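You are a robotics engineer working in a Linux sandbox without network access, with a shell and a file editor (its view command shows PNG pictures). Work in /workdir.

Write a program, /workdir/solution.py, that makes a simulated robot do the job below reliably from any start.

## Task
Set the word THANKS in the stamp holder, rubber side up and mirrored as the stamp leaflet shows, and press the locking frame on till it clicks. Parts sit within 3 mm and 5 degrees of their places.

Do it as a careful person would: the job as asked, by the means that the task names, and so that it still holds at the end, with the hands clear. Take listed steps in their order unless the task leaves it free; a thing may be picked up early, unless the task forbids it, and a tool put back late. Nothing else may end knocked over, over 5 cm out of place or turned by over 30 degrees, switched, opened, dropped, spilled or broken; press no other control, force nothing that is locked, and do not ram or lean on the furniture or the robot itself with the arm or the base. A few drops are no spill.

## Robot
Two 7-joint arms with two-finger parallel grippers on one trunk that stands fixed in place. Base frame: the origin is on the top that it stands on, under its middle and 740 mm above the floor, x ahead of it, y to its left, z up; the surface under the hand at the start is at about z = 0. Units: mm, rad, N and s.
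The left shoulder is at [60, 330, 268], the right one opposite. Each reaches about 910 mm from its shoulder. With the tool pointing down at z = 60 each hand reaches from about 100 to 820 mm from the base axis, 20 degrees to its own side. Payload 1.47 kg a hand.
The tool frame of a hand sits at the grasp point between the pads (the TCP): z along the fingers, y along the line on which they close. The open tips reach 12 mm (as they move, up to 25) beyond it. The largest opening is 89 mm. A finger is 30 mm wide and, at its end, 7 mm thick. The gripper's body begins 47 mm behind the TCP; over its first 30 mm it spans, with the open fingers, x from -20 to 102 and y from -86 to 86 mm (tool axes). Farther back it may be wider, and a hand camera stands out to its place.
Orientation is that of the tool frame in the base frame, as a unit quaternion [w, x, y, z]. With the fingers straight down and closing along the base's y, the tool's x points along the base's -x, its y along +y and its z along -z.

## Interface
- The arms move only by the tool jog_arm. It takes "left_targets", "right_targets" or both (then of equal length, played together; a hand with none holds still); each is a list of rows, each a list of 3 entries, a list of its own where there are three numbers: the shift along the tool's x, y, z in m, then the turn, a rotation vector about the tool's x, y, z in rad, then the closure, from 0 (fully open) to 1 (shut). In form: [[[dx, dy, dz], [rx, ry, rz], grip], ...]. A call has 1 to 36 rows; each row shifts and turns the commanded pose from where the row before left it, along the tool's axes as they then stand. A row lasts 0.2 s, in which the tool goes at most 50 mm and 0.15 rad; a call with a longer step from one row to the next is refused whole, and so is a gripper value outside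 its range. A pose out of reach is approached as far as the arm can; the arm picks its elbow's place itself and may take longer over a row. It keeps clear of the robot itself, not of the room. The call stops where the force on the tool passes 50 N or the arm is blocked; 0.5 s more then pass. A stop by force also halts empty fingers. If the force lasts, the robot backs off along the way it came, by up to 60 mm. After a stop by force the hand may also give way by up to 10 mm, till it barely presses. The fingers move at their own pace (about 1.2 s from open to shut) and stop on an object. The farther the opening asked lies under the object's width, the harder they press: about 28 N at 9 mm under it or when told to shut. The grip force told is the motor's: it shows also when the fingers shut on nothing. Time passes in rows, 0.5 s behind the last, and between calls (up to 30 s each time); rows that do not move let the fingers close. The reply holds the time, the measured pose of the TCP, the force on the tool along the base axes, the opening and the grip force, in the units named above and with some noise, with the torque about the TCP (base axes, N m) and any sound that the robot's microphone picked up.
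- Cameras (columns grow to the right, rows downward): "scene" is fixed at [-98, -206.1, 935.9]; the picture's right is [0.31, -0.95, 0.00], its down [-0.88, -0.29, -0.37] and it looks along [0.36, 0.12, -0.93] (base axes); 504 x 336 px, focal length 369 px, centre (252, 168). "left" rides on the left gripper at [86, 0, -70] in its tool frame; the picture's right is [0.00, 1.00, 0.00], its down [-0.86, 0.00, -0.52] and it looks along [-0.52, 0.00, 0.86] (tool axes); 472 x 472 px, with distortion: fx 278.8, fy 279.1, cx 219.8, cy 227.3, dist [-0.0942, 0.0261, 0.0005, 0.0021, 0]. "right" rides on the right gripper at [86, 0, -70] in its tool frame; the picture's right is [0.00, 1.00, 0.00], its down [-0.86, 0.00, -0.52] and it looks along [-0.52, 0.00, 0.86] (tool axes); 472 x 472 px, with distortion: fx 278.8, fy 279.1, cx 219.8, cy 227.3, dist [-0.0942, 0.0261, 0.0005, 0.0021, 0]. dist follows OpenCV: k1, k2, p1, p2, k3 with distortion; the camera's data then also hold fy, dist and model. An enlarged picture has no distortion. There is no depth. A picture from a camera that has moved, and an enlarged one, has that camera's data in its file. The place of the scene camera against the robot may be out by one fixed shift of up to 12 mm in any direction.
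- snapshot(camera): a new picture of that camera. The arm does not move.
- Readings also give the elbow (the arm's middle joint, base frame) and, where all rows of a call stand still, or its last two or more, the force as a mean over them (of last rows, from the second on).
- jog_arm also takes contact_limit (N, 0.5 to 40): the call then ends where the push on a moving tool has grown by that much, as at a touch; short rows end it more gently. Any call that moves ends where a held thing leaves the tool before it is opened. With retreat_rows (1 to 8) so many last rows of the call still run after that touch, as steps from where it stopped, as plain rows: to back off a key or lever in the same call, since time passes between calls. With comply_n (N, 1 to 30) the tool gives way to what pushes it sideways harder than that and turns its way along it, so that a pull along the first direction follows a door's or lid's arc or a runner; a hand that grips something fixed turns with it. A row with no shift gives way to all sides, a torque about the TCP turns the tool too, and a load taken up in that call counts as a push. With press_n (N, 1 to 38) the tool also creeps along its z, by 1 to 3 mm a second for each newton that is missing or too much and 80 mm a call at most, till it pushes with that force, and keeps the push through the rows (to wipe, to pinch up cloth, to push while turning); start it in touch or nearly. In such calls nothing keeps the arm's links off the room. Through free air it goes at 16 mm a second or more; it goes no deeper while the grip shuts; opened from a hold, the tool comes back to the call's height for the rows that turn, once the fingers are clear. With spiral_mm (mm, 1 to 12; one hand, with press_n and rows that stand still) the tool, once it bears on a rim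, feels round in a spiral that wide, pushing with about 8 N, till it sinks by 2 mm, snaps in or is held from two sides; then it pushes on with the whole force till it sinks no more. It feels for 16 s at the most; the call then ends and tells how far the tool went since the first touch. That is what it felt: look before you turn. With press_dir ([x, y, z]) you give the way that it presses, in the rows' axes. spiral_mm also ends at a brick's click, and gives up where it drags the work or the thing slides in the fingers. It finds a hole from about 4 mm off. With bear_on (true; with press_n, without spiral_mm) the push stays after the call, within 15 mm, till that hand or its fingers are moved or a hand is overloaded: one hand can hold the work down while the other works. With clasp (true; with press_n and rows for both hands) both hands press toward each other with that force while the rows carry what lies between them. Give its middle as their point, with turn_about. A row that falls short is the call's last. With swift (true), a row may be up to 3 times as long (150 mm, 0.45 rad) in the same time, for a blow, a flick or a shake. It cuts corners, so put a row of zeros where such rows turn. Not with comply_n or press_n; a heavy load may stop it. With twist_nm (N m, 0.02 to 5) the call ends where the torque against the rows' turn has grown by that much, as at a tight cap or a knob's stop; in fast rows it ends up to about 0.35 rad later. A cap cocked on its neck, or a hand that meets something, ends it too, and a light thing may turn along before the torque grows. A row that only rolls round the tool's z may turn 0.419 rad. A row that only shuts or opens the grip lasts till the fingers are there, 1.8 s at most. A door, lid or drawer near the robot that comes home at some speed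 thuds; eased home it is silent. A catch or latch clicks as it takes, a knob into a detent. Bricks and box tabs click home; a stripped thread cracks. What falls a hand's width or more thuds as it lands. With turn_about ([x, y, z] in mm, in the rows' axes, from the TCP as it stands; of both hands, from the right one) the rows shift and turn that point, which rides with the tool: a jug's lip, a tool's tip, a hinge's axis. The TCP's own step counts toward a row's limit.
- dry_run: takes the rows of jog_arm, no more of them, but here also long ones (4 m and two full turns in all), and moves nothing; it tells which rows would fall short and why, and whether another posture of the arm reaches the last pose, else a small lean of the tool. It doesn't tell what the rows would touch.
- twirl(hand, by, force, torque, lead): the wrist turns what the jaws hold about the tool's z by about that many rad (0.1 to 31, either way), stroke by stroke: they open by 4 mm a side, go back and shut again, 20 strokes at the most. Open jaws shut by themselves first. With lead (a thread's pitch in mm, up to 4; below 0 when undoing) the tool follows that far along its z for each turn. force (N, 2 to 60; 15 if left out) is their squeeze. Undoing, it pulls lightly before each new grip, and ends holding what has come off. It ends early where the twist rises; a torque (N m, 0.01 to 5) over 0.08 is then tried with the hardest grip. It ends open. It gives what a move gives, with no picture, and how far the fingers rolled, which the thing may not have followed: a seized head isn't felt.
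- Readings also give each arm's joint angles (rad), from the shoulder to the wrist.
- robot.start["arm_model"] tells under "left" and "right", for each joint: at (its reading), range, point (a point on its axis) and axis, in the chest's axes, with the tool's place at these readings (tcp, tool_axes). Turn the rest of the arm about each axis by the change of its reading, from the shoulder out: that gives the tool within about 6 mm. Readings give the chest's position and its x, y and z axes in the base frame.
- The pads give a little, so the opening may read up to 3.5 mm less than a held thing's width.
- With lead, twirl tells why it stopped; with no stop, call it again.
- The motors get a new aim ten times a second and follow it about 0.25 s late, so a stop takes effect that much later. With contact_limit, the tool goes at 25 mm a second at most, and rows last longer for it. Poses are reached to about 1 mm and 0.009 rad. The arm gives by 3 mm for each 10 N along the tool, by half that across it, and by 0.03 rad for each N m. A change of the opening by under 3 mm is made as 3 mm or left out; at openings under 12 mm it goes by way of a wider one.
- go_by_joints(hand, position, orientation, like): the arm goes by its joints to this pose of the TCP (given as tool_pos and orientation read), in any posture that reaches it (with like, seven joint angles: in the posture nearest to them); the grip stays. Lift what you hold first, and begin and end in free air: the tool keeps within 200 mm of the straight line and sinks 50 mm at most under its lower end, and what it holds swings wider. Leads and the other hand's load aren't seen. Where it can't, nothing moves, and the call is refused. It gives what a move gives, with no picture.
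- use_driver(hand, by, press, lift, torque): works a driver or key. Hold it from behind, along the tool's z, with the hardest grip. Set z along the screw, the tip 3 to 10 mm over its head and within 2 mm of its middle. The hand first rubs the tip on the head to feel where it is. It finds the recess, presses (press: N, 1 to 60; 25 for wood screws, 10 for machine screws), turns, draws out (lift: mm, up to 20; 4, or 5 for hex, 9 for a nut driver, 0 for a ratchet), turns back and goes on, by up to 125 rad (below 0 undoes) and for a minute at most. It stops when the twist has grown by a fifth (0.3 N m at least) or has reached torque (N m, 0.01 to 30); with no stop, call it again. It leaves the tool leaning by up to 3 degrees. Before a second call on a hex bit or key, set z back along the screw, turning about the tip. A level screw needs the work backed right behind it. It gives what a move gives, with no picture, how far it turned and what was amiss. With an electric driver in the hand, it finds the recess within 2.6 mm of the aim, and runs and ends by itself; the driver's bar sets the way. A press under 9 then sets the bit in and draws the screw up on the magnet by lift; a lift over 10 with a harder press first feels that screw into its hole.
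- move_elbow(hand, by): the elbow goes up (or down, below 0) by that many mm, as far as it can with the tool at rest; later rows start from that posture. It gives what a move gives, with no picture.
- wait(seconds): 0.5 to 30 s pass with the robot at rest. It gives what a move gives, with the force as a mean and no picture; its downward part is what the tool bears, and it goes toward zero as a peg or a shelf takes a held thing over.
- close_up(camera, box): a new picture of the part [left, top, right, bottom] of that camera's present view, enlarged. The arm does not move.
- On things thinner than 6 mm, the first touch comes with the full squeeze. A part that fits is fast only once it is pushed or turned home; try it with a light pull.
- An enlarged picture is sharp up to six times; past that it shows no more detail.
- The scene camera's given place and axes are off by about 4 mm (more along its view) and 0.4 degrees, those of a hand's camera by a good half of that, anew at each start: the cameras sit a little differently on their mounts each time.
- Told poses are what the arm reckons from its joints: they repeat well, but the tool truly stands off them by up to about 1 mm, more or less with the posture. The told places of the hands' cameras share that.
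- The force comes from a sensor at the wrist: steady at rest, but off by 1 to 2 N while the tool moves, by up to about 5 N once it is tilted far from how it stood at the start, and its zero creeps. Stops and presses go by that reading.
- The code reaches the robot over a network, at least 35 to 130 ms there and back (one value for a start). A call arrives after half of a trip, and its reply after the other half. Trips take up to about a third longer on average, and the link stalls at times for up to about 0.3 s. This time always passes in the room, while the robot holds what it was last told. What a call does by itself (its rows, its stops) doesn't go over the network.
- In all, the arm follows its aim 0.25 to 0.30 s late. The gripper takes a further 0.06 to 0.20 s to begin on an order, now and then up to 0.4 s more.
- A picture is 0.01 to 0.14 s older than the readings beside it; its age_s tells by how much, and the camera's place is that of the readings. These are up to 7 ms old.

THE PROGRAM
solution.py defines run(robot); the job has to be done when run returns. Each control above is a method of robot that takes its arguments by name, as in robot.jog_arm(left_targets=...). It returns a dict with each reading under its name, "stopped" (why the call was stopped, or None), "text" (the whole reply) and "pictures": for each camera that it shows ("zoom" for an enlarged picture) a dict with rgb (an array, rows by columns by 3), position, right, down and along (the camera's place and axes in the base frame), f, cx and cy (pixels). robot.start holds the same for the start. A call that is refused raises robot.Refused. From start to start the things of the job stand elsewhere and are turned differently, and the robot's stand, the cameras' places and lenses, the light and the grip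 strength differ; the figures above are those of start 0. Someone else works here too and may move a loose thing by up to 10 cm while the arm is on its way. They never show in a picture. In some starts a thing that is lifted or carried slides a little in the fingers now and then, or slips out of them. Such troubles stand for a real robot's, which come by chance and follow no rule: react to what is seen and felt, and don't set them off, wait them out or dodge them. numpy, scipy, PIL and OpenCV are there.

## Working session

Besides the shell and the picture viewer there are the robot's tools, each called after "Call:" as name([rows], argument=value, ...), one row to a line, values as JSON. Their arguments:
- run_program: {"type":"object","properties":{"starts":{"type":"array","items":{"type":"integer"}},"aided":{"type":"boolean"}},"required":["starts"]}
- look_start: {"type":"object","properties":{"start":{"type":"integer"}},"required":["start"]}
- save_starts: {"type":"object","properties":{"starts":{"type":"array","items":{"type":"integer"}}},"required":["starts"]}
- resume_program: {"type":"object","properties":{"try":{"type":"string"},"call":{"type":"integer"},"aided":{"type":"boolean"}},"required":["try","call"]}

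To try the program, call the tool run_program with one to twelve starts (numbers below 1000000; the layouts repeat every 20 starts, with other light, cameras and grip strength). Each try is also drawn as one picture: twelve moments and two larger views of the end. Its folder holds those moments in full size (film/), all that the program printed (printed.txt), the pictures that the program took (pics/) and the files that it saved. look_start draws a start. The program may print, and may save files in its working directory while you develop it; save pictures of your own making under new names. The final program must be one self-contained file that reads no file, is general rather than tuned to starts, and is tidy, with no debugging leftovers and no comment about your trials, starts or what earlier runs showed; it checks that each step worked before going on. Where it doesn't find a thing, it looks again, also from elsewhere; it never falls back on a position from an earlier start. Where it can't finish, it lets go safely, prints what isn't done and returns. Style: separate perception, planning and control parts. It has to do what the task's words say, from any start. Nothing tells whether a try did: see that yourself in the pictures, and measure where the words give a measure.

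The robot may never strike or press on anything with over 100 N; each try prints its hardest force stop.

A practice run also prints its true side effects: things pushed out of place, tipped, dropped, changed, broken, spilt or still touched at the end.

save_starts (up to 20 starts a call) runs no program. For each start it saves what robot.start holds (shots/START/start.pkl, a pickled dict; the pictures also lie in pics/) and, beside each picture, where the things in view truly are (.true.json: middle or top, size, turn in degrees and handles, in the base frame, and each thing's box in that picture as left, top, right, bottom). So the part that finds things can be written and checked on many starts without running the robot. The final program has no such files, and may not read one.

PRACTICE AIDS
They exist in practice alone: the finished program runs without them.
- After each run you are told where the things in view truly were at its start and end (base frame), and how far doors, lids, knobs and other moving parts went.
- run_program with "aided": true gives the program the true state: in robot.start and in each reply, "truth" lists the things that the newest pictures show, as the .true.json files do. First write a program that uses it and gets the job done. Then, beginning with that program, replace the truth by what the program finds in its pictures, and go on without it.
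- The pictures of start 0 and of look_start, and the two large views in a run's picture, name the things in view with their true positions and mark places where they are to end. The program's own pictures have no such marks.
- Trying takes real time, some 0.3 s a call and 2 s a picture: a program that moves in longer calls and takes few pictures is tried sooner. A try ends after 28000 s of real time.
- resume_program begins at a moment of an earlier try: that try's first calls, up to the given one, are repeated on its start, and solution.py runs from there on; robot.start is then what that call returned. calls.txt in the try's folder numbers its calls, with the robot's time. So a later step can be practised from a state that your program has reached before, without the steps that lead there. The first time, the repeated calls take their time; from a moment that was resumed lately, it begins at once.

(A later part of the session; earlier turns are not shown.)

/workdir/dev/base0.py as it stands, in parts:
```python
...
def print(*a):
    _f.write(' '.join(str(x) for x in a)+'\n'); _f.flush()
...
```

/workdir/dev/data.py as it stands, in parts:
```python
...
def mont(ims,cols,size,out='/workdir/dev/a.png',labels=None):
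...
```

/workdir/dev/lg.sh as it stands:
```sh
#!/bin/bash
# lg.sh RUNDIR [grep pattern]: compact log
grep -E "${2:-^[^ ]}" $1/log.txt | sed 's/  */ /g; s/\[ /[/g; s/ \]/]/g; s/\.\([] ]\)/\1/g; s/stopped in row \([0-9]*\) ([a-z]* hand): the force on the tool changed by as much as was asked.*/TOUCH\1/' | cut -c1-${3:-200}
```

Call:
run_program(starts=[6,5,1,10], aided=true)

```text
start 6: the program ran to its end; ended at 623 s after 577 calls; force stops 0; side effects: none; picture: runs/016_start6/film.png
truly, at the start (base frame, mm): pink letter peg middle [221.0, -118.0, 28.0], turned -93.0 degrees; yellow letter peg middle [370.0, -144.0, 28.0], turned 161.0 degrees; green letter peg middle [292.0, -156.0, 28.0], turned 135.0 degrees; blue letter peg middle [233.0, -12.0, 28.0], turned 19.0 degrees; orange letter peg middle [251.0, 191.0, 28.0], turned -32.0 degrees; purple letter peg middle [244.0, 58.0, 28.0], turned 138.0 degrees; locking frame middle [395.0, 0.0, 18.0], turned -88.0 degrees; stamp leaflet middle [590.0, 9.0, 133.0], turned -88.0 degrees; stamp holder middle [309.0, 0.0, 21.0], turned -90.0 degrees; stamp project board middle [327.0, 0.0, 14.0], turned -90.0 degrees
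truly, at the end (base frame, mm): pink letter peg middle [312.0, -58.0, 38.0], turned -89.0 degrees; yellow letter peg middle [311.0, -35.0, 38.0], turned -89.0 degrees; green letter peg middle [311.0, -12.0, 38.0], turned -89.0 degrees; blue letter peg middle [311.0, 11.0, 38.0], turned 91.0 degrees; orange letter peg middle [310.0, 34.0, 38.0], turned -89.0 degrees; purple letter peg middle [310.0, 57.0, 38.0], turned 91.0 degrees; locking frame middle [310.0, -1.0, 31.0], turned -89.0 degrees; stamp holder middle [311.0, 0.0, 21.0], turned -89.0 degrees; stamp project board middle [327.0, 0.0, 14.0], turned -90.0 degrees; stamp leaflet middle [590.0, 9.0, 133.0], turned -88.0 degrees
the T did not go into its pocket

start 5: the program ran to its end; ended at 386 s after 343 calls; force stops 0; side effects: none; picture: runs/016_start5/film.png
truly, at the start (base frame, mm): pink letter peg middle [255.0, -87.0, 28.0], turned 171.0 degrees; yellow letter peg middle [396.0, -191.0, 28.0], turned -16.0 degrees; green letter peg middle [223.0, 64.0, 28.0], turned -82.0 degrees; blue letter peg middle [221.0, -35.0, 28.0], turned 32.0 degrees; orange letter peg middle [344.0, 73.0, 28.0], turned 2.0 degrees; purple letter peg middle [266.0, -163.0, 28.0], turned 55.0 degrees; locking frame middle [395.0, -50.0, 18.0], turned -88.0 degrees; stamp holder middle [309.0, -50.0, 21.0], turned -90.0 degrees; stamp leaflet middle [580.0, -12.0, 133.0], turned -86.0 degrees; stamp project board middle [327.0, -50.0, 14.0], turned -90.0 degrees
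truly, at the end (base frame, mm): pink letter peg middle [310.0, -106.0, 38.0], turned -90.0 degrees; yellow letter peg middle [310.0, -83.0, 38.0], turned 90.0 degrees; green letter peg middle [310.0, -60.0, 38.0], turned -90.0 degrees; blue letter peg middle [310.0, -36.0, 38.0], turned 90.0 degrees; orange letter peg middle [310.0, -13.0, 38.0], turned -90.0 degrees; purple letter peg middle [310.0, 10.0, 38.0], turned 90.0 degrees; locking frame middle [310.0, -49.0, 31.0], turned -90.0 degrees; stamp holder middle [310.0, -48.0, 21.0], turned -90.0 degrees; stamp project board middle [327.0, -50.0, 14.0], turned -90.0 degrees; stamp leaflet middle [580.0, -12.0, 133.0], turned -86.0 degrees; purple scrapbook album middle [617.0, 525.0, 48.0], turned -95.0 degrees

start 1: the program ran to its end; ended at 420 s after 337 calls; force stops 0; side effects: none; picture: runs/016_start1/film.png
truly, at the start (base frame, mm): pink letter peg middle [248.0, 56.0, 28.0], turned 174.0 degrees; yellow letter peg middle [399.0, -41.0, 28.0], turned -9.0 degrees; green letter peg middle [223.0, 162.0, 28.0], turned 153.0 degrees; blue letter peg middle [218.0, 213.0, 28.0], turned -35.0 degrees; orange letter peg middle [343.0, 296.0, 28.0], turned 84.0 degrees; purple letter peg middle [321.0, -78.0, 28.0], turned -85.0 degrees; locking frame middle [395.0, 100.0, 18.0], turned -88.0 degrees; stamp leaflet middle [564.0, -8.0, 133.0], turned -91.0 degrees; stamp holder middle [309.0, 100.0, 21.0], turned -90.0 degrees; stamp project board middle [327.0, 100.0, 14.0], turned -90.0 degrees; purple scrapbook album middle [617.0, 675.0, 48.0], turned -95.0 degrees; grey scrapbook album middle [617.0, 675.0, 16.0], turned -87.0 degrees
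truly, at the end (base frame, mm): pink letter peg middle [310.0, 43.0, 38.0], turned -90.0 degrees; yellow letter peg middle [310.0, 67.0, 38.0], turned 90.0 degrees; green letter peg middle [309.0, 89.0, 38.0], turned -90.0 degrees; blue letter peg middle [310.0, 113.0, 38.0], turned 90.0 degrees; orange letter peg middle [310.0, 136.0, 38.0], turned -90.0 degrees; purple letter peg middle [310.0, 159.0, 38.0], turned -90.0 degrees; locking frame middle [310.0, 101.0, 31.0], turned -90.0 degrees; stamp holder middle [310.0, 101.0, 21.0], turned -90.0 degrees; stamp project board middle [327.0, 100.0, 14.0], turned -90.0 degrees; stamp leaflet middle [564.0, -8.0, 133.0], turned -91.0 degrees

start 10: the program ran to its end; ended at 413 s after 362 calls; force stops 0; side effects: none; picture: runs/016_start10/film.png
truly, at the start (base frame, mm): pink letter peg middle [235.0, -5.0, 28.0], turned 140.0 degrees; yellow letter peg middle [393.0, -285.0, 18.0], turned 79.0 degrees; green letter peg middle [258.0, -245.0, 28.0], turned 95.0 degrees; blue letter peg middle [235.0, 134.0, 28.0], turned -38.0 degrees; orange letter peg middle [237.0, 80.0, 28.0], turned -68.0 degrees; purple letter peg middle [251.0, -117.0, 28.0], turned 18.0 degrees; locking frame middle [395.0, -50.0, 18.0], turned -88.0 degrees; stamp leaflet middle [579.0, -112.0, 133.0], turned -86.0 degrees; stamp holder middle [309.0, -50.0, 21.0], turned -90.0 degrees; stamp project board middle [327.0, -50.0, 14.0], turned -90.0 degrees
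truly, at the end (base frame, mm): pink letter peg middle [309.0, -108.0, 38.0], turned -90.0 degrees; yellow letter peg middle [309.0, -85.0, 38.0], turned -90.0 degrees; green letter peg middle [309.0, -62.0, 38.0], turned -90.0 degrees; blue letter peg middle [309.0, -38.0, 38.0], turned -90.0 degrees; orange letter peg middle [309.0, -15.0, 38.0], turned -90.0 degrees; purple letter peg middle [309.0, 8.0, 38.0], turned 90.0 degrees; locking frame middle [309.0, -50.0, 31.0], turned -90.0 degrees; stamp holder middle [310.0, -50.0, 21.0], turned -90.0 degrees; stamp project board middle [327.0, -50.0, 14.0], turned -90.0 degrees; stamp leaflet middle [579.0, -112.0, 133.0], turned -86.0 degrees; purple scrapbook album middle [617.0, 525.0, 48.0], turned -95.0 degrees
```

```bash
cd /workdir/dev; for s in 5 1; do echo == $s; ./lg.sh ../runs/016_start$s "^(lined|PLUNGE|ONRIM|MISH|room|PRESS|no route)" 120; done; grep -A30 "PLUNGE frame" ../runs/016_start5/log.txt | sed 's/  */ /g; s/q \[[^]]*\]//' | cut -c1-330
```

```text
== 5
room 5.40 1.00
lined up 3 [-0.14 -0.01 0.36] 0.21
PLUNGE T 0 [-0.17 0.55 0.26]
room 1.86 1.00
lined up 5 [0.2 -0.23 0.28] 0.24
PLUNGE H 0 [-0.1 0.27 0.28]
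room 3.06 0.92
lined up 5 [-0.17 0.17 -0.08] 0.20
PLUNGE A 0 [-0.37 0.37 0.02]
room 2.63 1.00
lined up 6 [-0.2 -0.01 0.13] 0.24
PLUNGE N 0 [0.3 -0.31 -0.17]
room 3.40 0.92
lined up 9 [0.14 0.09 -0.16] 0.16
PLUNGE K 0 [-0.26 -0.01 0.04]
room 2.58 1.00
lined up 7 [0.07 -0.2 -0.05] 0.24
PLUNGE S 0 [0.07 -0.4 -0.15]
lined up 13 [0.56 0.22 -0.07] 0.58
PLUNGE frame 0 [-0.32 0.27 1.05]
ONRIM [-0.17 -0.01 1.39] [0.08 0.01 0.06]
PRESS 8 [-0.32 0.14 1.29]
PRESS 12 [-0.52 0.24 1.29]
PRESS 16 [-0.62 0.54 1.29]
PRESS 20 [-0.72 0.54 1.29]
== 1
room 5.13 1.00
lined up 3 [0.05 -0.06 0.08] 0.08
PLUNGE T 0 [-0.85 0.44 0.18]
room 1.01 1.00
lined up 4 [0.04 0.11 -0.05] 0.16
PLUNGE H 0 [-0.46 0.56 -0.36]
room 2.37 1.00
lined up 7 [-0.04 0.14 0.27] 0.16
PLUNGE A 0 [-0.04 -0.56 -0.43]
room 3.70 0.92
lined up 1 [0.03 0.1 -0.17] 0.13
PLUNGE N 0 [-0.07 0.5 0.33]
room 2.34 1.00
lined up 5 [-0.11 -0.05 -0.07] 0.14
PLUNGE K 0 [-0.81 0.25 0.43]
room 2.16 1.00
lined up 9 [0.22 -0.24 0.22] 0.25
PLUNGE S 0 [0.44 -0.41 0.13]
lined up 13 [0.12 -0.16 -0.49] 0.33
PLUNGE frame 0 [-0.01 0.04 0.86]
ONRIM [0.12 -0.02 1.13] [-0.03 0.03 0.16]
PRESS 8 [0.02 0.08 1.03]
PRESS 12 [-0.18 0.28 1.03]
PRESS 16 [-0.38 0.28 1.03]
PRESS 20 [-0.38 0.08 1.03]
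PLUNGE frame 0 [-0.32 0.27 1.05]
 snap 36
 snap 37
held [ 0.11 -0.17 0.07] [-0.03 0.02 0.07] 1.00 [0.03 0.03 0.06]
 snap 38
 snap 39
holder [309.11 -48.56 9.49] [ -0.02 0.06 -89.89] 0.89 [0.02 0.08 0.08 0. 0. 0. ]
ONRIM [-0.17 -0.01 1.39] [0.08 0.01 0.06]
 jog r 10 {'contact_limit': 8} [309.8 -48.2 56.2]  F [-0.5, -0.6, 1.2] op 46.00 stopped in row 5 (right hand): the force on the tool changed by as much as was asked; the commanded pose now lies on the row's line, as far along as the tool got stopped in row 5 (right hand): the force on the tool changed by as much as was asked; th
PRESS 8 [-0.32 0.14 1.29]
 jog r 10 {'contact_limit': 12} [309.9 -48. 56.2]  F [-0.8, -0.8, 1.8] op 46.00 stopped in row 6 (right hand): the force on the tool changed by as much as was asked; the commanded pose now lies on the row's line, as far along as the tool got stopped in row 6 (right hand): the force on the tool changed by as much as was asked; th
PRESS 12 [-0.52 0.24 1.29]
 jog r 10 {'contact_limit': 16} [310.2 -47.9 56.2]  F [-0.8, -0.8, 2.2] op 46.00 stopped in row 9 (right hand): the force on the tool changed by as much as was asked; the commanded pose now lies on the row's line, as far along as the tool got stopped in row 9 (right hand): the force on the tool changed by as much as was asked; t
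PRESS 16 [-0.62 0.54 1.29]
 jog r 10 {'contact_limit': 20} [310.2 -47.8 56.2]  F [-0.2, 0.2, 1.6] op 46.00 stopped in row 10 (right hand): the force on the tool changed by as much as was asked; the commanded pose now lies on the row's line, as far along as the tool got stopped in row 10 (right hand): the force on the tool changed by as much as was asked; 
PRESS 20 [-0.72 0.54 1.29]
 snap 40
 snap 41
held [-0.1 0.01 0.09] [ 0.02 -0. 0. ] 0.96 [0.03 0.03 0.06]
 jog r 1 {} [309.8 -48.8 56.2]  F [-0.5, 0.2, 0.8] op 55.90 None 
 jog r 3 {} [309. -48.4 110.4]  F [-0.5, -0.1, 0.4] op 55.90 None 
```

View /workdir/runs/016_start5/film.png

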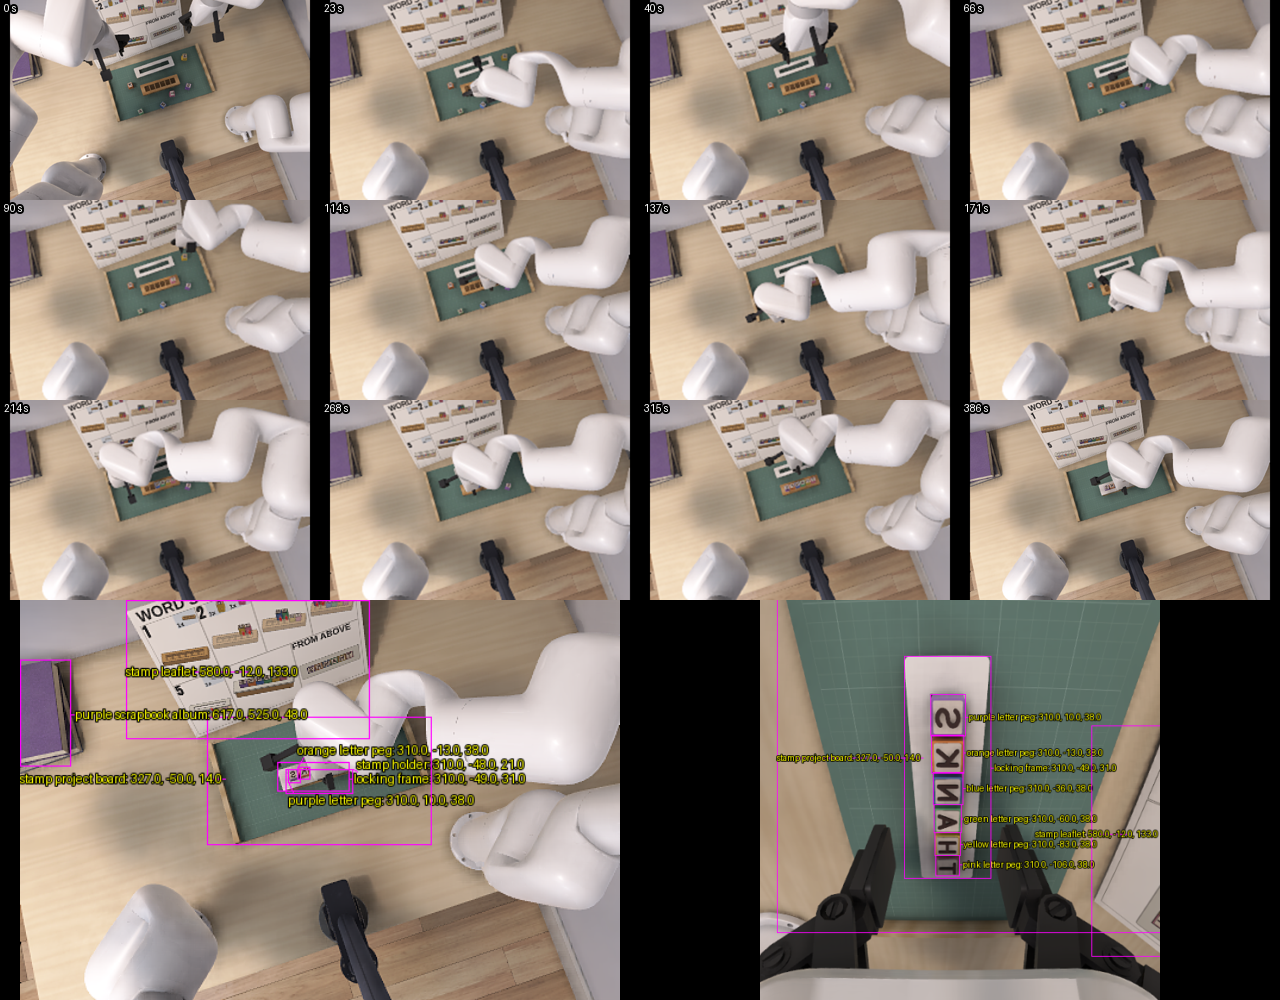

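```bash
cd /workdir/dev; grep -il "click\|sound\|hear" ../runs/016_*/log.txt; grep -ih -o ".\{30\}\(click\|sound\|hear\).\{60\}" ../runs/016_*/log.txt | head; grep -B1 "PLUNGE frame" ../runs/016_start5/log.txt | sed 's/  */ /g; s/q \[[^]]*\]//'| cut -c1-700; grep "PRESS 20" -B1 ../runs/016_start5/log.txt | sed 's/  */ /g; s/q \[[^]]*\]//'; wc -l ../runs/016_start5/calls.txt; tail -22 ../runs/016_start5/calls.txt | tr '\n' ';'
```

```text
 jog r 14 {'contact_limit': 4} [309.7 -48.3 56.2]  F [-0.5, -0.5, 1.2] op 46.00 stopped in row 14 (right hand): the force on the tool changed by as much as was asked; the commanded pose now lies on the row's line, as far along as the tool got stopped in row 14 (right hand): the force on the tool changed by as much as was asked; the commanded pose now lies on the row's line, as far along as the tool got
PLUNGE frame 0 [-0.32 0.27 1.05]
 jog r 10 {'contact_limit': 20} [310.2 -47.8 56.2]  F [-0.2, 0.2, 1.6] op 46.00 stopped in row 10 (right hand): the force on the tool changed by as much as was asked; the commanded pose now lies on the row's line, as far along as the tool got stopped in row 10 (right hand): the force on the tool changed by as much as was asked; the commanded pose now lies on the row's line, as far along as the tool got
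PRESS 20 [-0.72 0.54 1.29]
343 ../runs/016_start5/calls.txt
322 360.4 s jog_arm;323 361.5 s wait;324 362.7 s jog_arm;325 363.8 s wait;326 365.0 s jog_arm;327 366.1 s wait;328 367.3 s jog_arm;329 368.4 s wait;330 371.9 s jog_arm;331 372.9 s wait;332 373.0 s close_up;333 373.1 s close_up;334 374.8 s jog_arm;335 376.7 s jog_arm;336 379.0 s jog_arm;337 381.7 s jog_arm;338 382.7 s wait;339 382.8 s close_up;340 382.9 s close_up;341 384.2 s jog_arm;342 385.4 s jog_arm;343 385.5 s close_up;
```

```bash
cd /workdir/dev; ./lg.sh ../runs/016_start6 "^(lined|PLUNGE|ONRIM|MISH|room|PRESS|no route|held|holder)" 130 | head -60
```

```text
held [1.6 0.02 -2.08] [0.07 -1.49 0.13] 0.90 [0.18 0.04 0.24]
held [-0.2 -0.06 0] [-0.08 -0.15 0.08] 0.89 [0.19 0.04 0.24]
holder [309.47 -0.76 9.61] [-0 0.02 -90.19] 1.00 [0.04 0.06 0.16 0 0 0]
room 1.92 0.92
held [0.12 0.08 0.02] [0.01 -0.04 -0.05] 0.90 [0.19 0.04 0.24]
holder [309.51 -0.62 9.51] [-0.03 0 -90.18] 1.00 [0.03 0.07 0.14 0 0 0]
lined up 8 [0.18 0.25 0.02] 0.26
PLUNGE T 0 [-0.22 0.24 2.52]
held [0.01 0.11 -0.26] [-0.17 0.51 0.03] 0.92 [0.98 0.12 0.25]
holder [309.82 -0.21 9.53] [-0.02 0.02 -90.11] 0.82 [0.03 0.08 0.13 0 0 0]
ONRIM [0.17 0.07 2.77] [-0.04 0.53 -0.08]
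lined up 4 [-0.15 0.12 0.56] 0.17
PLUNGE T 1 [-0.55 0.01 2.86]
held [0.18 0.19 0.1] [-0.11 -0.12 -0.02] 0.92 [0.98 0.12 0.25]
holder [310.02 0.64 9.53] [-0.02 0.02 -90.1] 0.82 [0.03 0.16 0.14 0 0 0]
ONRIM [0.13 -0.01 2.73] [-0.01 0.01 -0.07]
lined up 7 [0.08 0.11 -0.07] 0.19
PLUNGE T 2 [0.08 0.32 2.63]
held [0.48 -0.11 -0.02] [-0.07 0.45 0.02] 0.95 [0.96 0.11 0.25]
holder [310.01 0.97 9.52] [-0.02 0.03 -90.05] 0.82 [0.03 0.08 0.13 0 0 0]
ONRIM [-0.07 0.17 2.64] [0.12 0.37 0.35]
lined up 5 [0.01 0.03 -0.37] 0.05
PLUNGE T 3 [-0.19 0.33 2.63]
held [0.14 -0.24 0.09] [0.07 0.42 0.02] 0.82 [1.03 0.12 0.25]
holder [310 0.95 9.49] [-0.01 0.04 -90.01] 0.82 [0.03 0.08 0.13 0 0 0]
ONRIM [-0.35 0.07 2.58] [-0.02 0.38 0.04]
lined up 6 [0.22 -0.19 -0.13] 0.23
PLUNGE T 4 [-0.18 0.11 2.67]
held [-0.2 0.28 0.14] [0.16 0.04 -0.04] 0.85 [1.03 0.13 0.25]
holder [310.3 0.59 9.5] [-0.02 0.04 -89.87] 0.81 [0.03 0.08 0.13 0 0 0]
ONRIM [-0.32 -0.05 2.53] [-0.26 0.17 -0.09]
lined up 5 [-0.15 0.23 -0.07] 0.24
PLUNGE T 5 [-0.05 0.03 2.03]
held [0.12 -0.26 -0.42] [0.06 0.37 0.02] 0.82 [1.02 0.12 0.25]
holder [310.28 0.73 9.59] [-0.03 0.03 -89.76] 0.82 [0.03 0.08 0.13 0 0 0]
ONRIM [-0.06 -0.32 2.33] [0.09 0.31 -0.21]
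lined up 9 [0.14 0.15 -0.07] 0.16
PLUNGE T 6 [-0.4 0.4 2.83]
held [-2.22 0.08 0.51] [-0.06 -1.94 -0.08] 0.90 [1.08 0.13 0.27]
holder [310.67 0.81 9.55] [-0.03 0.03 -89.7] 0.77 [0.03 0.08 0.13 0 0 0]
ONRIM [1.94 0.04 2.56] [-0.1 -1.71 0.07]
lined up 5 [0.09 0.07 -0.46] 0.15
PLUNGE T 7 [-0.11 0.27 2.44]
held [-0.77 0.02 -0.1] [0.01 -0.55 -0.03] 0.93 [1.22 0.12 0.27]
holder [310.85 0.12 9.38] [-0.02 0.04 -89.62] 1.00 [0.03 0.06 0.12 0 0 0]
ONRIM [-0.14 0.01 2.77] [0.06 -0.48 -0.31]
MISHAP the T did not go into its pocket
held [2.38 -0.84 0.07] [0.21 0.97 0.03] 0.88 [0.55 0.04 0.72]
held [0.18 -0.42 0.88] [-0.01 2.06 -0.01] 0.72 [0.62 0.06 0.81]
held [2.04 0.17 -3.16] [0.44 -1.5 0.16] 0.87 [0.19 0.04 0.25]
holder [310.93 0.28 9.62] [-0.03 -0.03 -89.73] 1.00 [0.04 0.05 0.15 0 0 0]
room 2.42 1.00
held [-0.33 0.24 -0.53] [-0.03 -1.92 0.06] 0.92 [0.18 0.04 0.23]
holder [310.99 0.11 9.7] [-0.03 -0.02 -89.76] 0.99 [0.03 0.05 0.12 0 0 0]
lined up 13 [-0.3 -0.11 -0.66] 0.34
PLUNGE T 0 [-0.45 -0.07 3.34]
held [-3.56 0.1 3.47] [-0.05 0.75 0.03] 0.95 [1.01 0.12 0.27]
holder [310.75 -1.6 9.39] [-0.01 0.01 -89.16] 0.99 [0.03 0.05 0.11 0 0 0]
ONRIM [1.36 -0.23 0.15] [0.08 0.49 -0.44]
lined up 10 [-0.05 0.03 0.15] 0.15
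```

```bash
cd /workdir/dev; grep -n "snap\|^held\|^PLUNGE" ../runs/016_start6/log.txt | head -14 | cut -c1-100; python - <<'E'
from data import *
ims=[cv2.imread('/workdir/runs/016_start6/snap%03d.jpg'%i)[:,:,::-1] for i in (0,3,4,5)]
mont(ims,2,640)
E
```

```text
28:  snap 0
29:held [ 1.6   0.02 -2.08] [ 0.07 -1.49  0.13] 0.90 [0.18 0.04 0.24]
33:  snap 1
34:held [-0.2  -0.06  0.  ] [-0.08 -0.15  0.08] 0.89 [0.19 0.04 0.24]
35:  snap 2
40:  snap 3
41:held [0.12 0.08 0.02] [ 0.01 -0.04 -0.05] 0.90 [0.19 0.04 0.24]
42:  snap 4
54:PLUNGE T 0 [-0.22  0.24  2.52]
55:  snap 5
56:held [ 0.01  0.11 -0.26] [-0.17  0.51  0.03] 0.92 [0.98 0.12 0.25]
57:  snap 6
66:PLUNGE T 1 [-0.55  0.01  2.86]
67:  snap 7
```

View /workdir/dev/a.png

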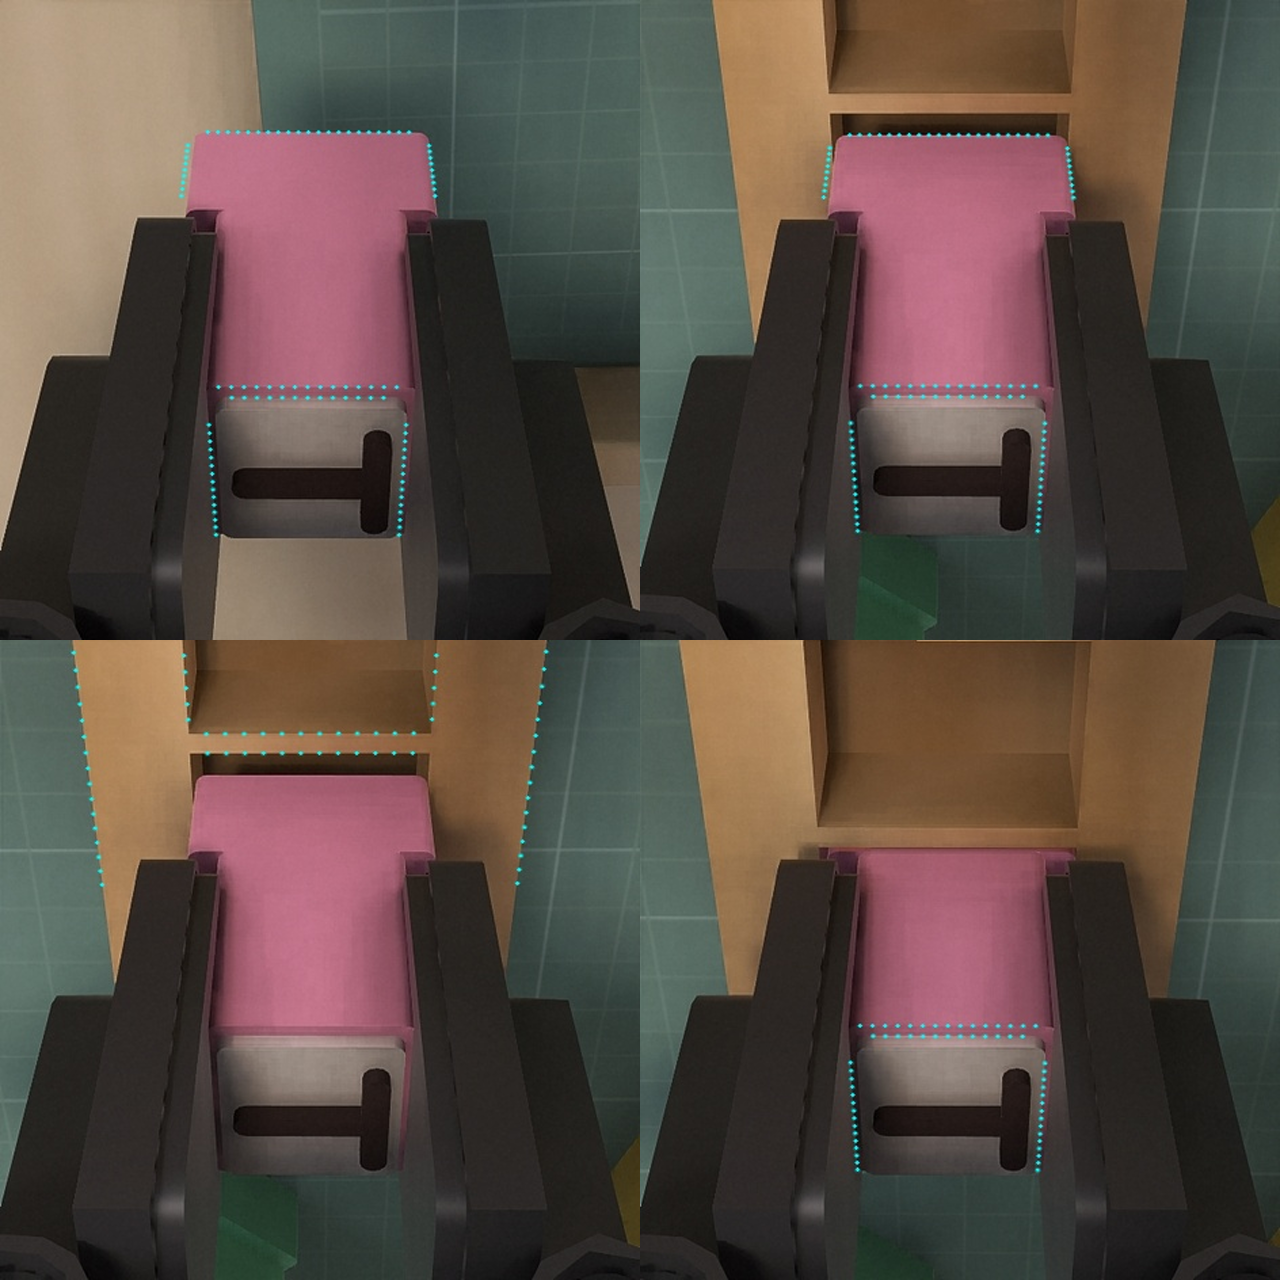

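```bash
cd /workdir/dev; for s in 6 5 1 10; do echo == $s; ./lg.sh ../runs/016_start$s "^(hover|held|PLUNGE|frame )" 130 | awk '/^hover|^frame/{L=$2; n=0; next} /^held/{n++; if(n==1) h=$0; else if(n<=3) {split($0,a,"]"); h=h " |" substr(a[1],5)"]"}; next} /^PLUNGE/{ if($3==0) print L, h, "=>", $4,$5,$6}'; done
```

```text
== 6
T held [1.6 0.02 -2.08] [0.07 -1.49 0.13] 0.90 [0.18 0.04 0.24] | [-0.2 -0.06 0] | [0.12 0.08 0.02] => [-0.22 0.24 2.52]
T held [0.18 -0.42 0.88] [-0.01 2.06 -0.01] 0.72 [0.62 0.06 0.81] | [2.04 0.17 -3.16] | [-0.33 0.24 -0.53] => [-0.45 -0.07 3.34]
H held [-0.52 0.37 0.61] [-0.23 0.08 0.27] 0.91 [0.19 0.03 0.24] | [-1.39 0.17 -0.19] | [0.14 -0.22 0.15] => [0.13 0.14 -0.02]
A held [-0.41 -0.09 0.83] [0.26 -0.01 0.26] 0.89 [0.22 0.04 0.29] | [-1.17 0.42 -0.81] | [-0.08 -0.05 0.04] => [-0.3 0.1 0.52]
N held [1.52 0.28 -2.51] [0.11 -1.3 0.09] 0.88 [0.21 0.04 0.27] | [-2.67 -0.16 2.73] | [-0.17 0.23 0.21] => [-0.09 -0.49 0.11]
K held [2.18 -0.05 -3.06] [-0.23 -1.34 0.22] 0.88 [0.21 0.04 0.28] | [-2.15 0.53 3.55] | [0.14 -0.06 -0.23] => [0.13 0.32 0.14]
S held [-0.01 -0.53 0.32] [0.23 -0.19 0.35] 0.97 [0.17 0.03 0.22] | [1.93 0.68 -3.01] | [-1.89 0.05 5.38] => [0.33 -0.09 0.33]
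[395.04 held [-0.17 0.15 0.66] [-0.24 0.02 0.08] 0.77 [0.03 0.02 0.06] | [0.08 -0.03 0.24] => [-0.2 0.49 1.14]
== 5
T held [1.22 0 -2.08] [0.02 -1.19 0.02] 0.80 [0.26 0.04 0.34] | [-0.27 -0.56 2.92] | [-0.2 0.31 -0.32] => [-0.17 0.55 0.26]
H held [-0.14 -0.64 -0.09] [0.52 -0.19 0.09] 0.89 [0.25 0.03 0.32] | [1.32 0.07 0.32] | [-0.12 0.03 -0.43] => [-0.1 0.27 0.28]
A held [0.25 -0.51 0.22] [0.5 -0.03 -0.07] 0.99 [0.18 0.03 0.23] | [-0.46 -0.17 0.33] | [0.12 0.23 0.23] => [-0.37 0.37 0.02]
N held [1.5 -0.24 -2.69] [0.03 -1.32 -0.27] 0.85 [0.23 0.04 0.29] | [-1.1 -0.28 5.7] | [0.02 0.15 -0.26] => [0.3 -0.31 -0.17]
K held [1.92 0.18 -2.69] [0.08 -1.21 -0.29] 0.78 [0.32 0.04 0.4] | [-2.29 -0.48 3.37] | [0.25 0.03 -0.19] => [-0.26 -0.01 0.04]
S held [-0.03 -0.55 0.86] [0.32 0.04 0.05] 0.98 [0.29 0.04 0.38] | [0.52 0.06 -0.48] | [0.01 -0.29 0.21] => [0.07 -0.4 -0.15]
[394.86 held [-0.13 -0.6 0.42] [-0.27 0.09 -0.13] 0.73 [0.03 0.02 0.05] | [-0.24 0.32 0.13] => [-0.32 0.27 1.05]
== 1
T held [1.19 -0.49 -1.51] [0.23 -0.91 0.13] 0.88 [0.6 0.04 0.81] | [-0.13 -0.15 2.17] | [0.16 0.06 -0.13] => [-0.85 0.44 0.18]
H held [0.24 -0.49 0.45] [0.2 1.8 -0.09] 0.94 [0.19 0.03 0.27] | [0.73 -0.1 3.47] | [0.16 -0.03 -0.13] => [-0.46 0.56 -0.36]
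A held [-0.04 -0.1 0.56] [-0.49 -0.24 -0.08] 0.89 [0.31 0.04 0.42] | [1.3 -0.16 0.3] | [-0.21 -0.1 -0.07] => [-0.04 -0.56 -0.43]
N held [0.96 -0.48 -1.56] [0.04 0.83 0.15] 0.90 [1.45 0.21 1.92] | [-0.5 -0.01 2.45] | [1.79 -0.24 2.9] => [-0.07 0.5 0.33]
K held [1.35 0.15 -2.61] [0.31 -1.23 -0.05] 0.87 [0.21 0.04 0.28] | [-1.47 -0.72 4.63] | [0.5 -0.22 -0.52] => [-0.81 0.25 0.43]
S held [0.02 -0.52 0.38] [-0.18 0.07 0.07] 0.94 [0.28 0.04 0.38] | [0.12 0.14 -0.31] | [-0.04 -0.2 0.03] => [0.44 -0.41 0.13]
[394.24 held [0.03 -0.34 0.56] [0.42 0.12 0.01] 0.72 [0.03 0.02 0.06] | [0.22 -0.26 -0.03] => [-0.01 0.04 0.86]
== 10
T held [-0.5 0.31 1.46] [0.12 0.32 -0.41] 0.88 [0.27 0.04 0.37] | [1.62 -0.37 -0.66] | [0.05 -0.18 -0.44] => [-0.2 0.11 0.31]
H held [-2.12 0.01 3.21] [0.19 1.08 -0.23] 0.74 [0.38 0.09 0.49] | [2.54 -0.2 -2.34] | [0.56 0.15 -0.53] => [0.52 -0.26 0.12]
A held [-0.05 0.4 -0.14] [0.06 -0.38 -0.21] 0.88 [0.64 0.05 0.83] | [-0.13 -0.32 0.48] | [-0.15 -0.03 -0.09] => [-0.1 0.04 -0.19]
N held [-0.13 0.17 0.23] [0.35 -0.23 -0.11] 0.98 [0.17 0.03 0.23] | [-0.2 -0.29 0.36] | [0.13 -0.07 0.13] => [0.33 -0.34 -0.09]
K held [0.42 0.24 0.3] [0.26 1.73 -0.2] 0.92 [0.21 0.04 0.28] | [-0.36 -0.69 0.2] | [0.04 0.14 0.02] => [-0.38 0.56 0.53]
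S held [0.19 -0.53 0.58] [0.59 -0.2 -0.03] 0.91 [0.21 0.03 0.28] | [0.28 0.32 -0.16] | [0.33 -0.17 -0.07] => [0.5 0.04 0.28]
[395.21 held [-0.04 -0.16 0.67] [0.04 -0.01 -0.05] 0.72 [0.07 0.02 0.06] | [-0.11 0.17 0.32] => [-0.03 -0.1 1.34]
```

```bash
cd /workdir/dev; cat > ../solution.py <<'E'
def run(robot):
    def show(tag, r):
        t = [l for l in r['text'].split('\n') if l and not l.startswith(('left_', 'right_', 'chest', 'clock', 'right joints', 'left joints'))]
        print(tag, r['right_tool_pos'], r['right_ft_force'], r['right_torque'], [k for k in r if not k.startswith(('left', 'right'))] if tag==15 else '', t)
    for f in (15, 22, 28, 33, 38):
        r = robot.jog_arm(right_targets=[[[0,0,0],[0,0,0],1.0]]*12, press_n=f)
        show(f, r)
        if 'click' in r['text']: break
    show('w', robot.wait(seconds=0.5))
    robot.close_up(camera='right', box=[100,100,372,372])
    show('open', robot.jog_arm(right_targets=[[[0,0,0],[0,0,0],0.35]]))
    show('up', robot.jog_arm(right_targets=[[[0,0,-0.03],[0,0,0],0.35]]*2))
E
```

```text
(no output)
```

Call:
resume_program(try="016_start5", call=333, aided=true)

```text
start 5: the program ran to its end; ended at 393 s after 9 calls; force stops 0; side effects: none; picture: runs/017_start5/film.png
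truly, at the start (base frame, mm): pink letter peg middle [255.0, -87.0, 28.0], turned 171.0 degrees; yellow letter peg middle [396.0, -191.0, 28.0], turned -16.0 degrees; green letter peg middle [223.0, 64.0, 28.0], turned -82.0 degrees; blue letter peg middle [221.0, -35.0, 28.0], turned 32.0 degrees; orange letter peg middle [344.0, 73.0, 28.0], turned 2.0 degrees; purple letter peg middle [266.0, -163.0, 28.0], turned 55.0 degrees; locking frame middle [395.0, -50.0, 18.0], turned -88.0 degrees; stamp holder middle [309.0, -50.0, 21.0], turned -90.0 degrees; stamp leaflet middle [580.0, -12.0, 133.0], turned -86.0 degrees; stamp project board middle [327.0, -50.0, 14.0], turned -90.0 degrees
truly, at the end (base frame, mm): pink letter peg middle [313.0, -103.0, 38.0], turned -90.0 degrees; yellow letter peg middle [313.0, -80.0, 38.0], turned 90.0 degrees; green letter peg middle [313.0, -56.0, 38.0], turned -90.0 degrees; blue letter peg middle [313.0, -33.0, 38.0], turned 90.0 degrees; orange letter peg middle [313.0, -10.0, 38.0], turned -90.0 degrees; purple letter peg middle [313.0, 13.0, 38.0], turned 90.0 degrees; locking frame middle [313.0, -45.0, 30.0], turned -90.0 degrees; stamp holder middle [313.0, -45.0, 21.0], turned -90.0 degrees; stamp project board middle [327.0, -49.0, 14.0], turned -90.0 degrees; stamp leaflet middle [580.0, -12.0, 133.0], turned -86.0 degrees; purple scrapbook album middle [617.0, 525.0, 48.0], turned -95.0 degrees
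15 [310.4, -47.8, 55.8] [-2.5, -4.5, 14.4] [-0.04, 0.09, 0.03] ['stopped', 'text', 'clock', 'chest position', 'chest axes', 'truth', 'pictures'] []
22 [310.5, -47.1, 54.8] [-4.3, -6.0, 21.2] [-0.13, 0.13, 0.02]  ['heard: snap']
28 [311.1, -46.4, 54.6] [-5.6, -6.2, 27.3] [-0.21, 0.21, 0.01]  []
33 [312.1, -45.6, 54.3] [-7.0, -6.4, 31.5] [-0.23, 0.16, -0.02]  []
38 [312.7, -44.7, 54.2] [-6.7, -7.9, 37.4] [-0.19, 0.18, -0.01]  []
w [312.9, -44.4, 54.2] [-6.0, -7.0, 37.0] [-0.23, 0.2, 0.0]  []
open [312.6, -44.6, 54.4] [-0.4, 0.2, 0.8] [-0.03, -0.06, -0.01]  []
up [309.7, -48.1, 97.6] [-0.2, -0.4, 0.2] [0.08, -0.03, -0.01]  []
```

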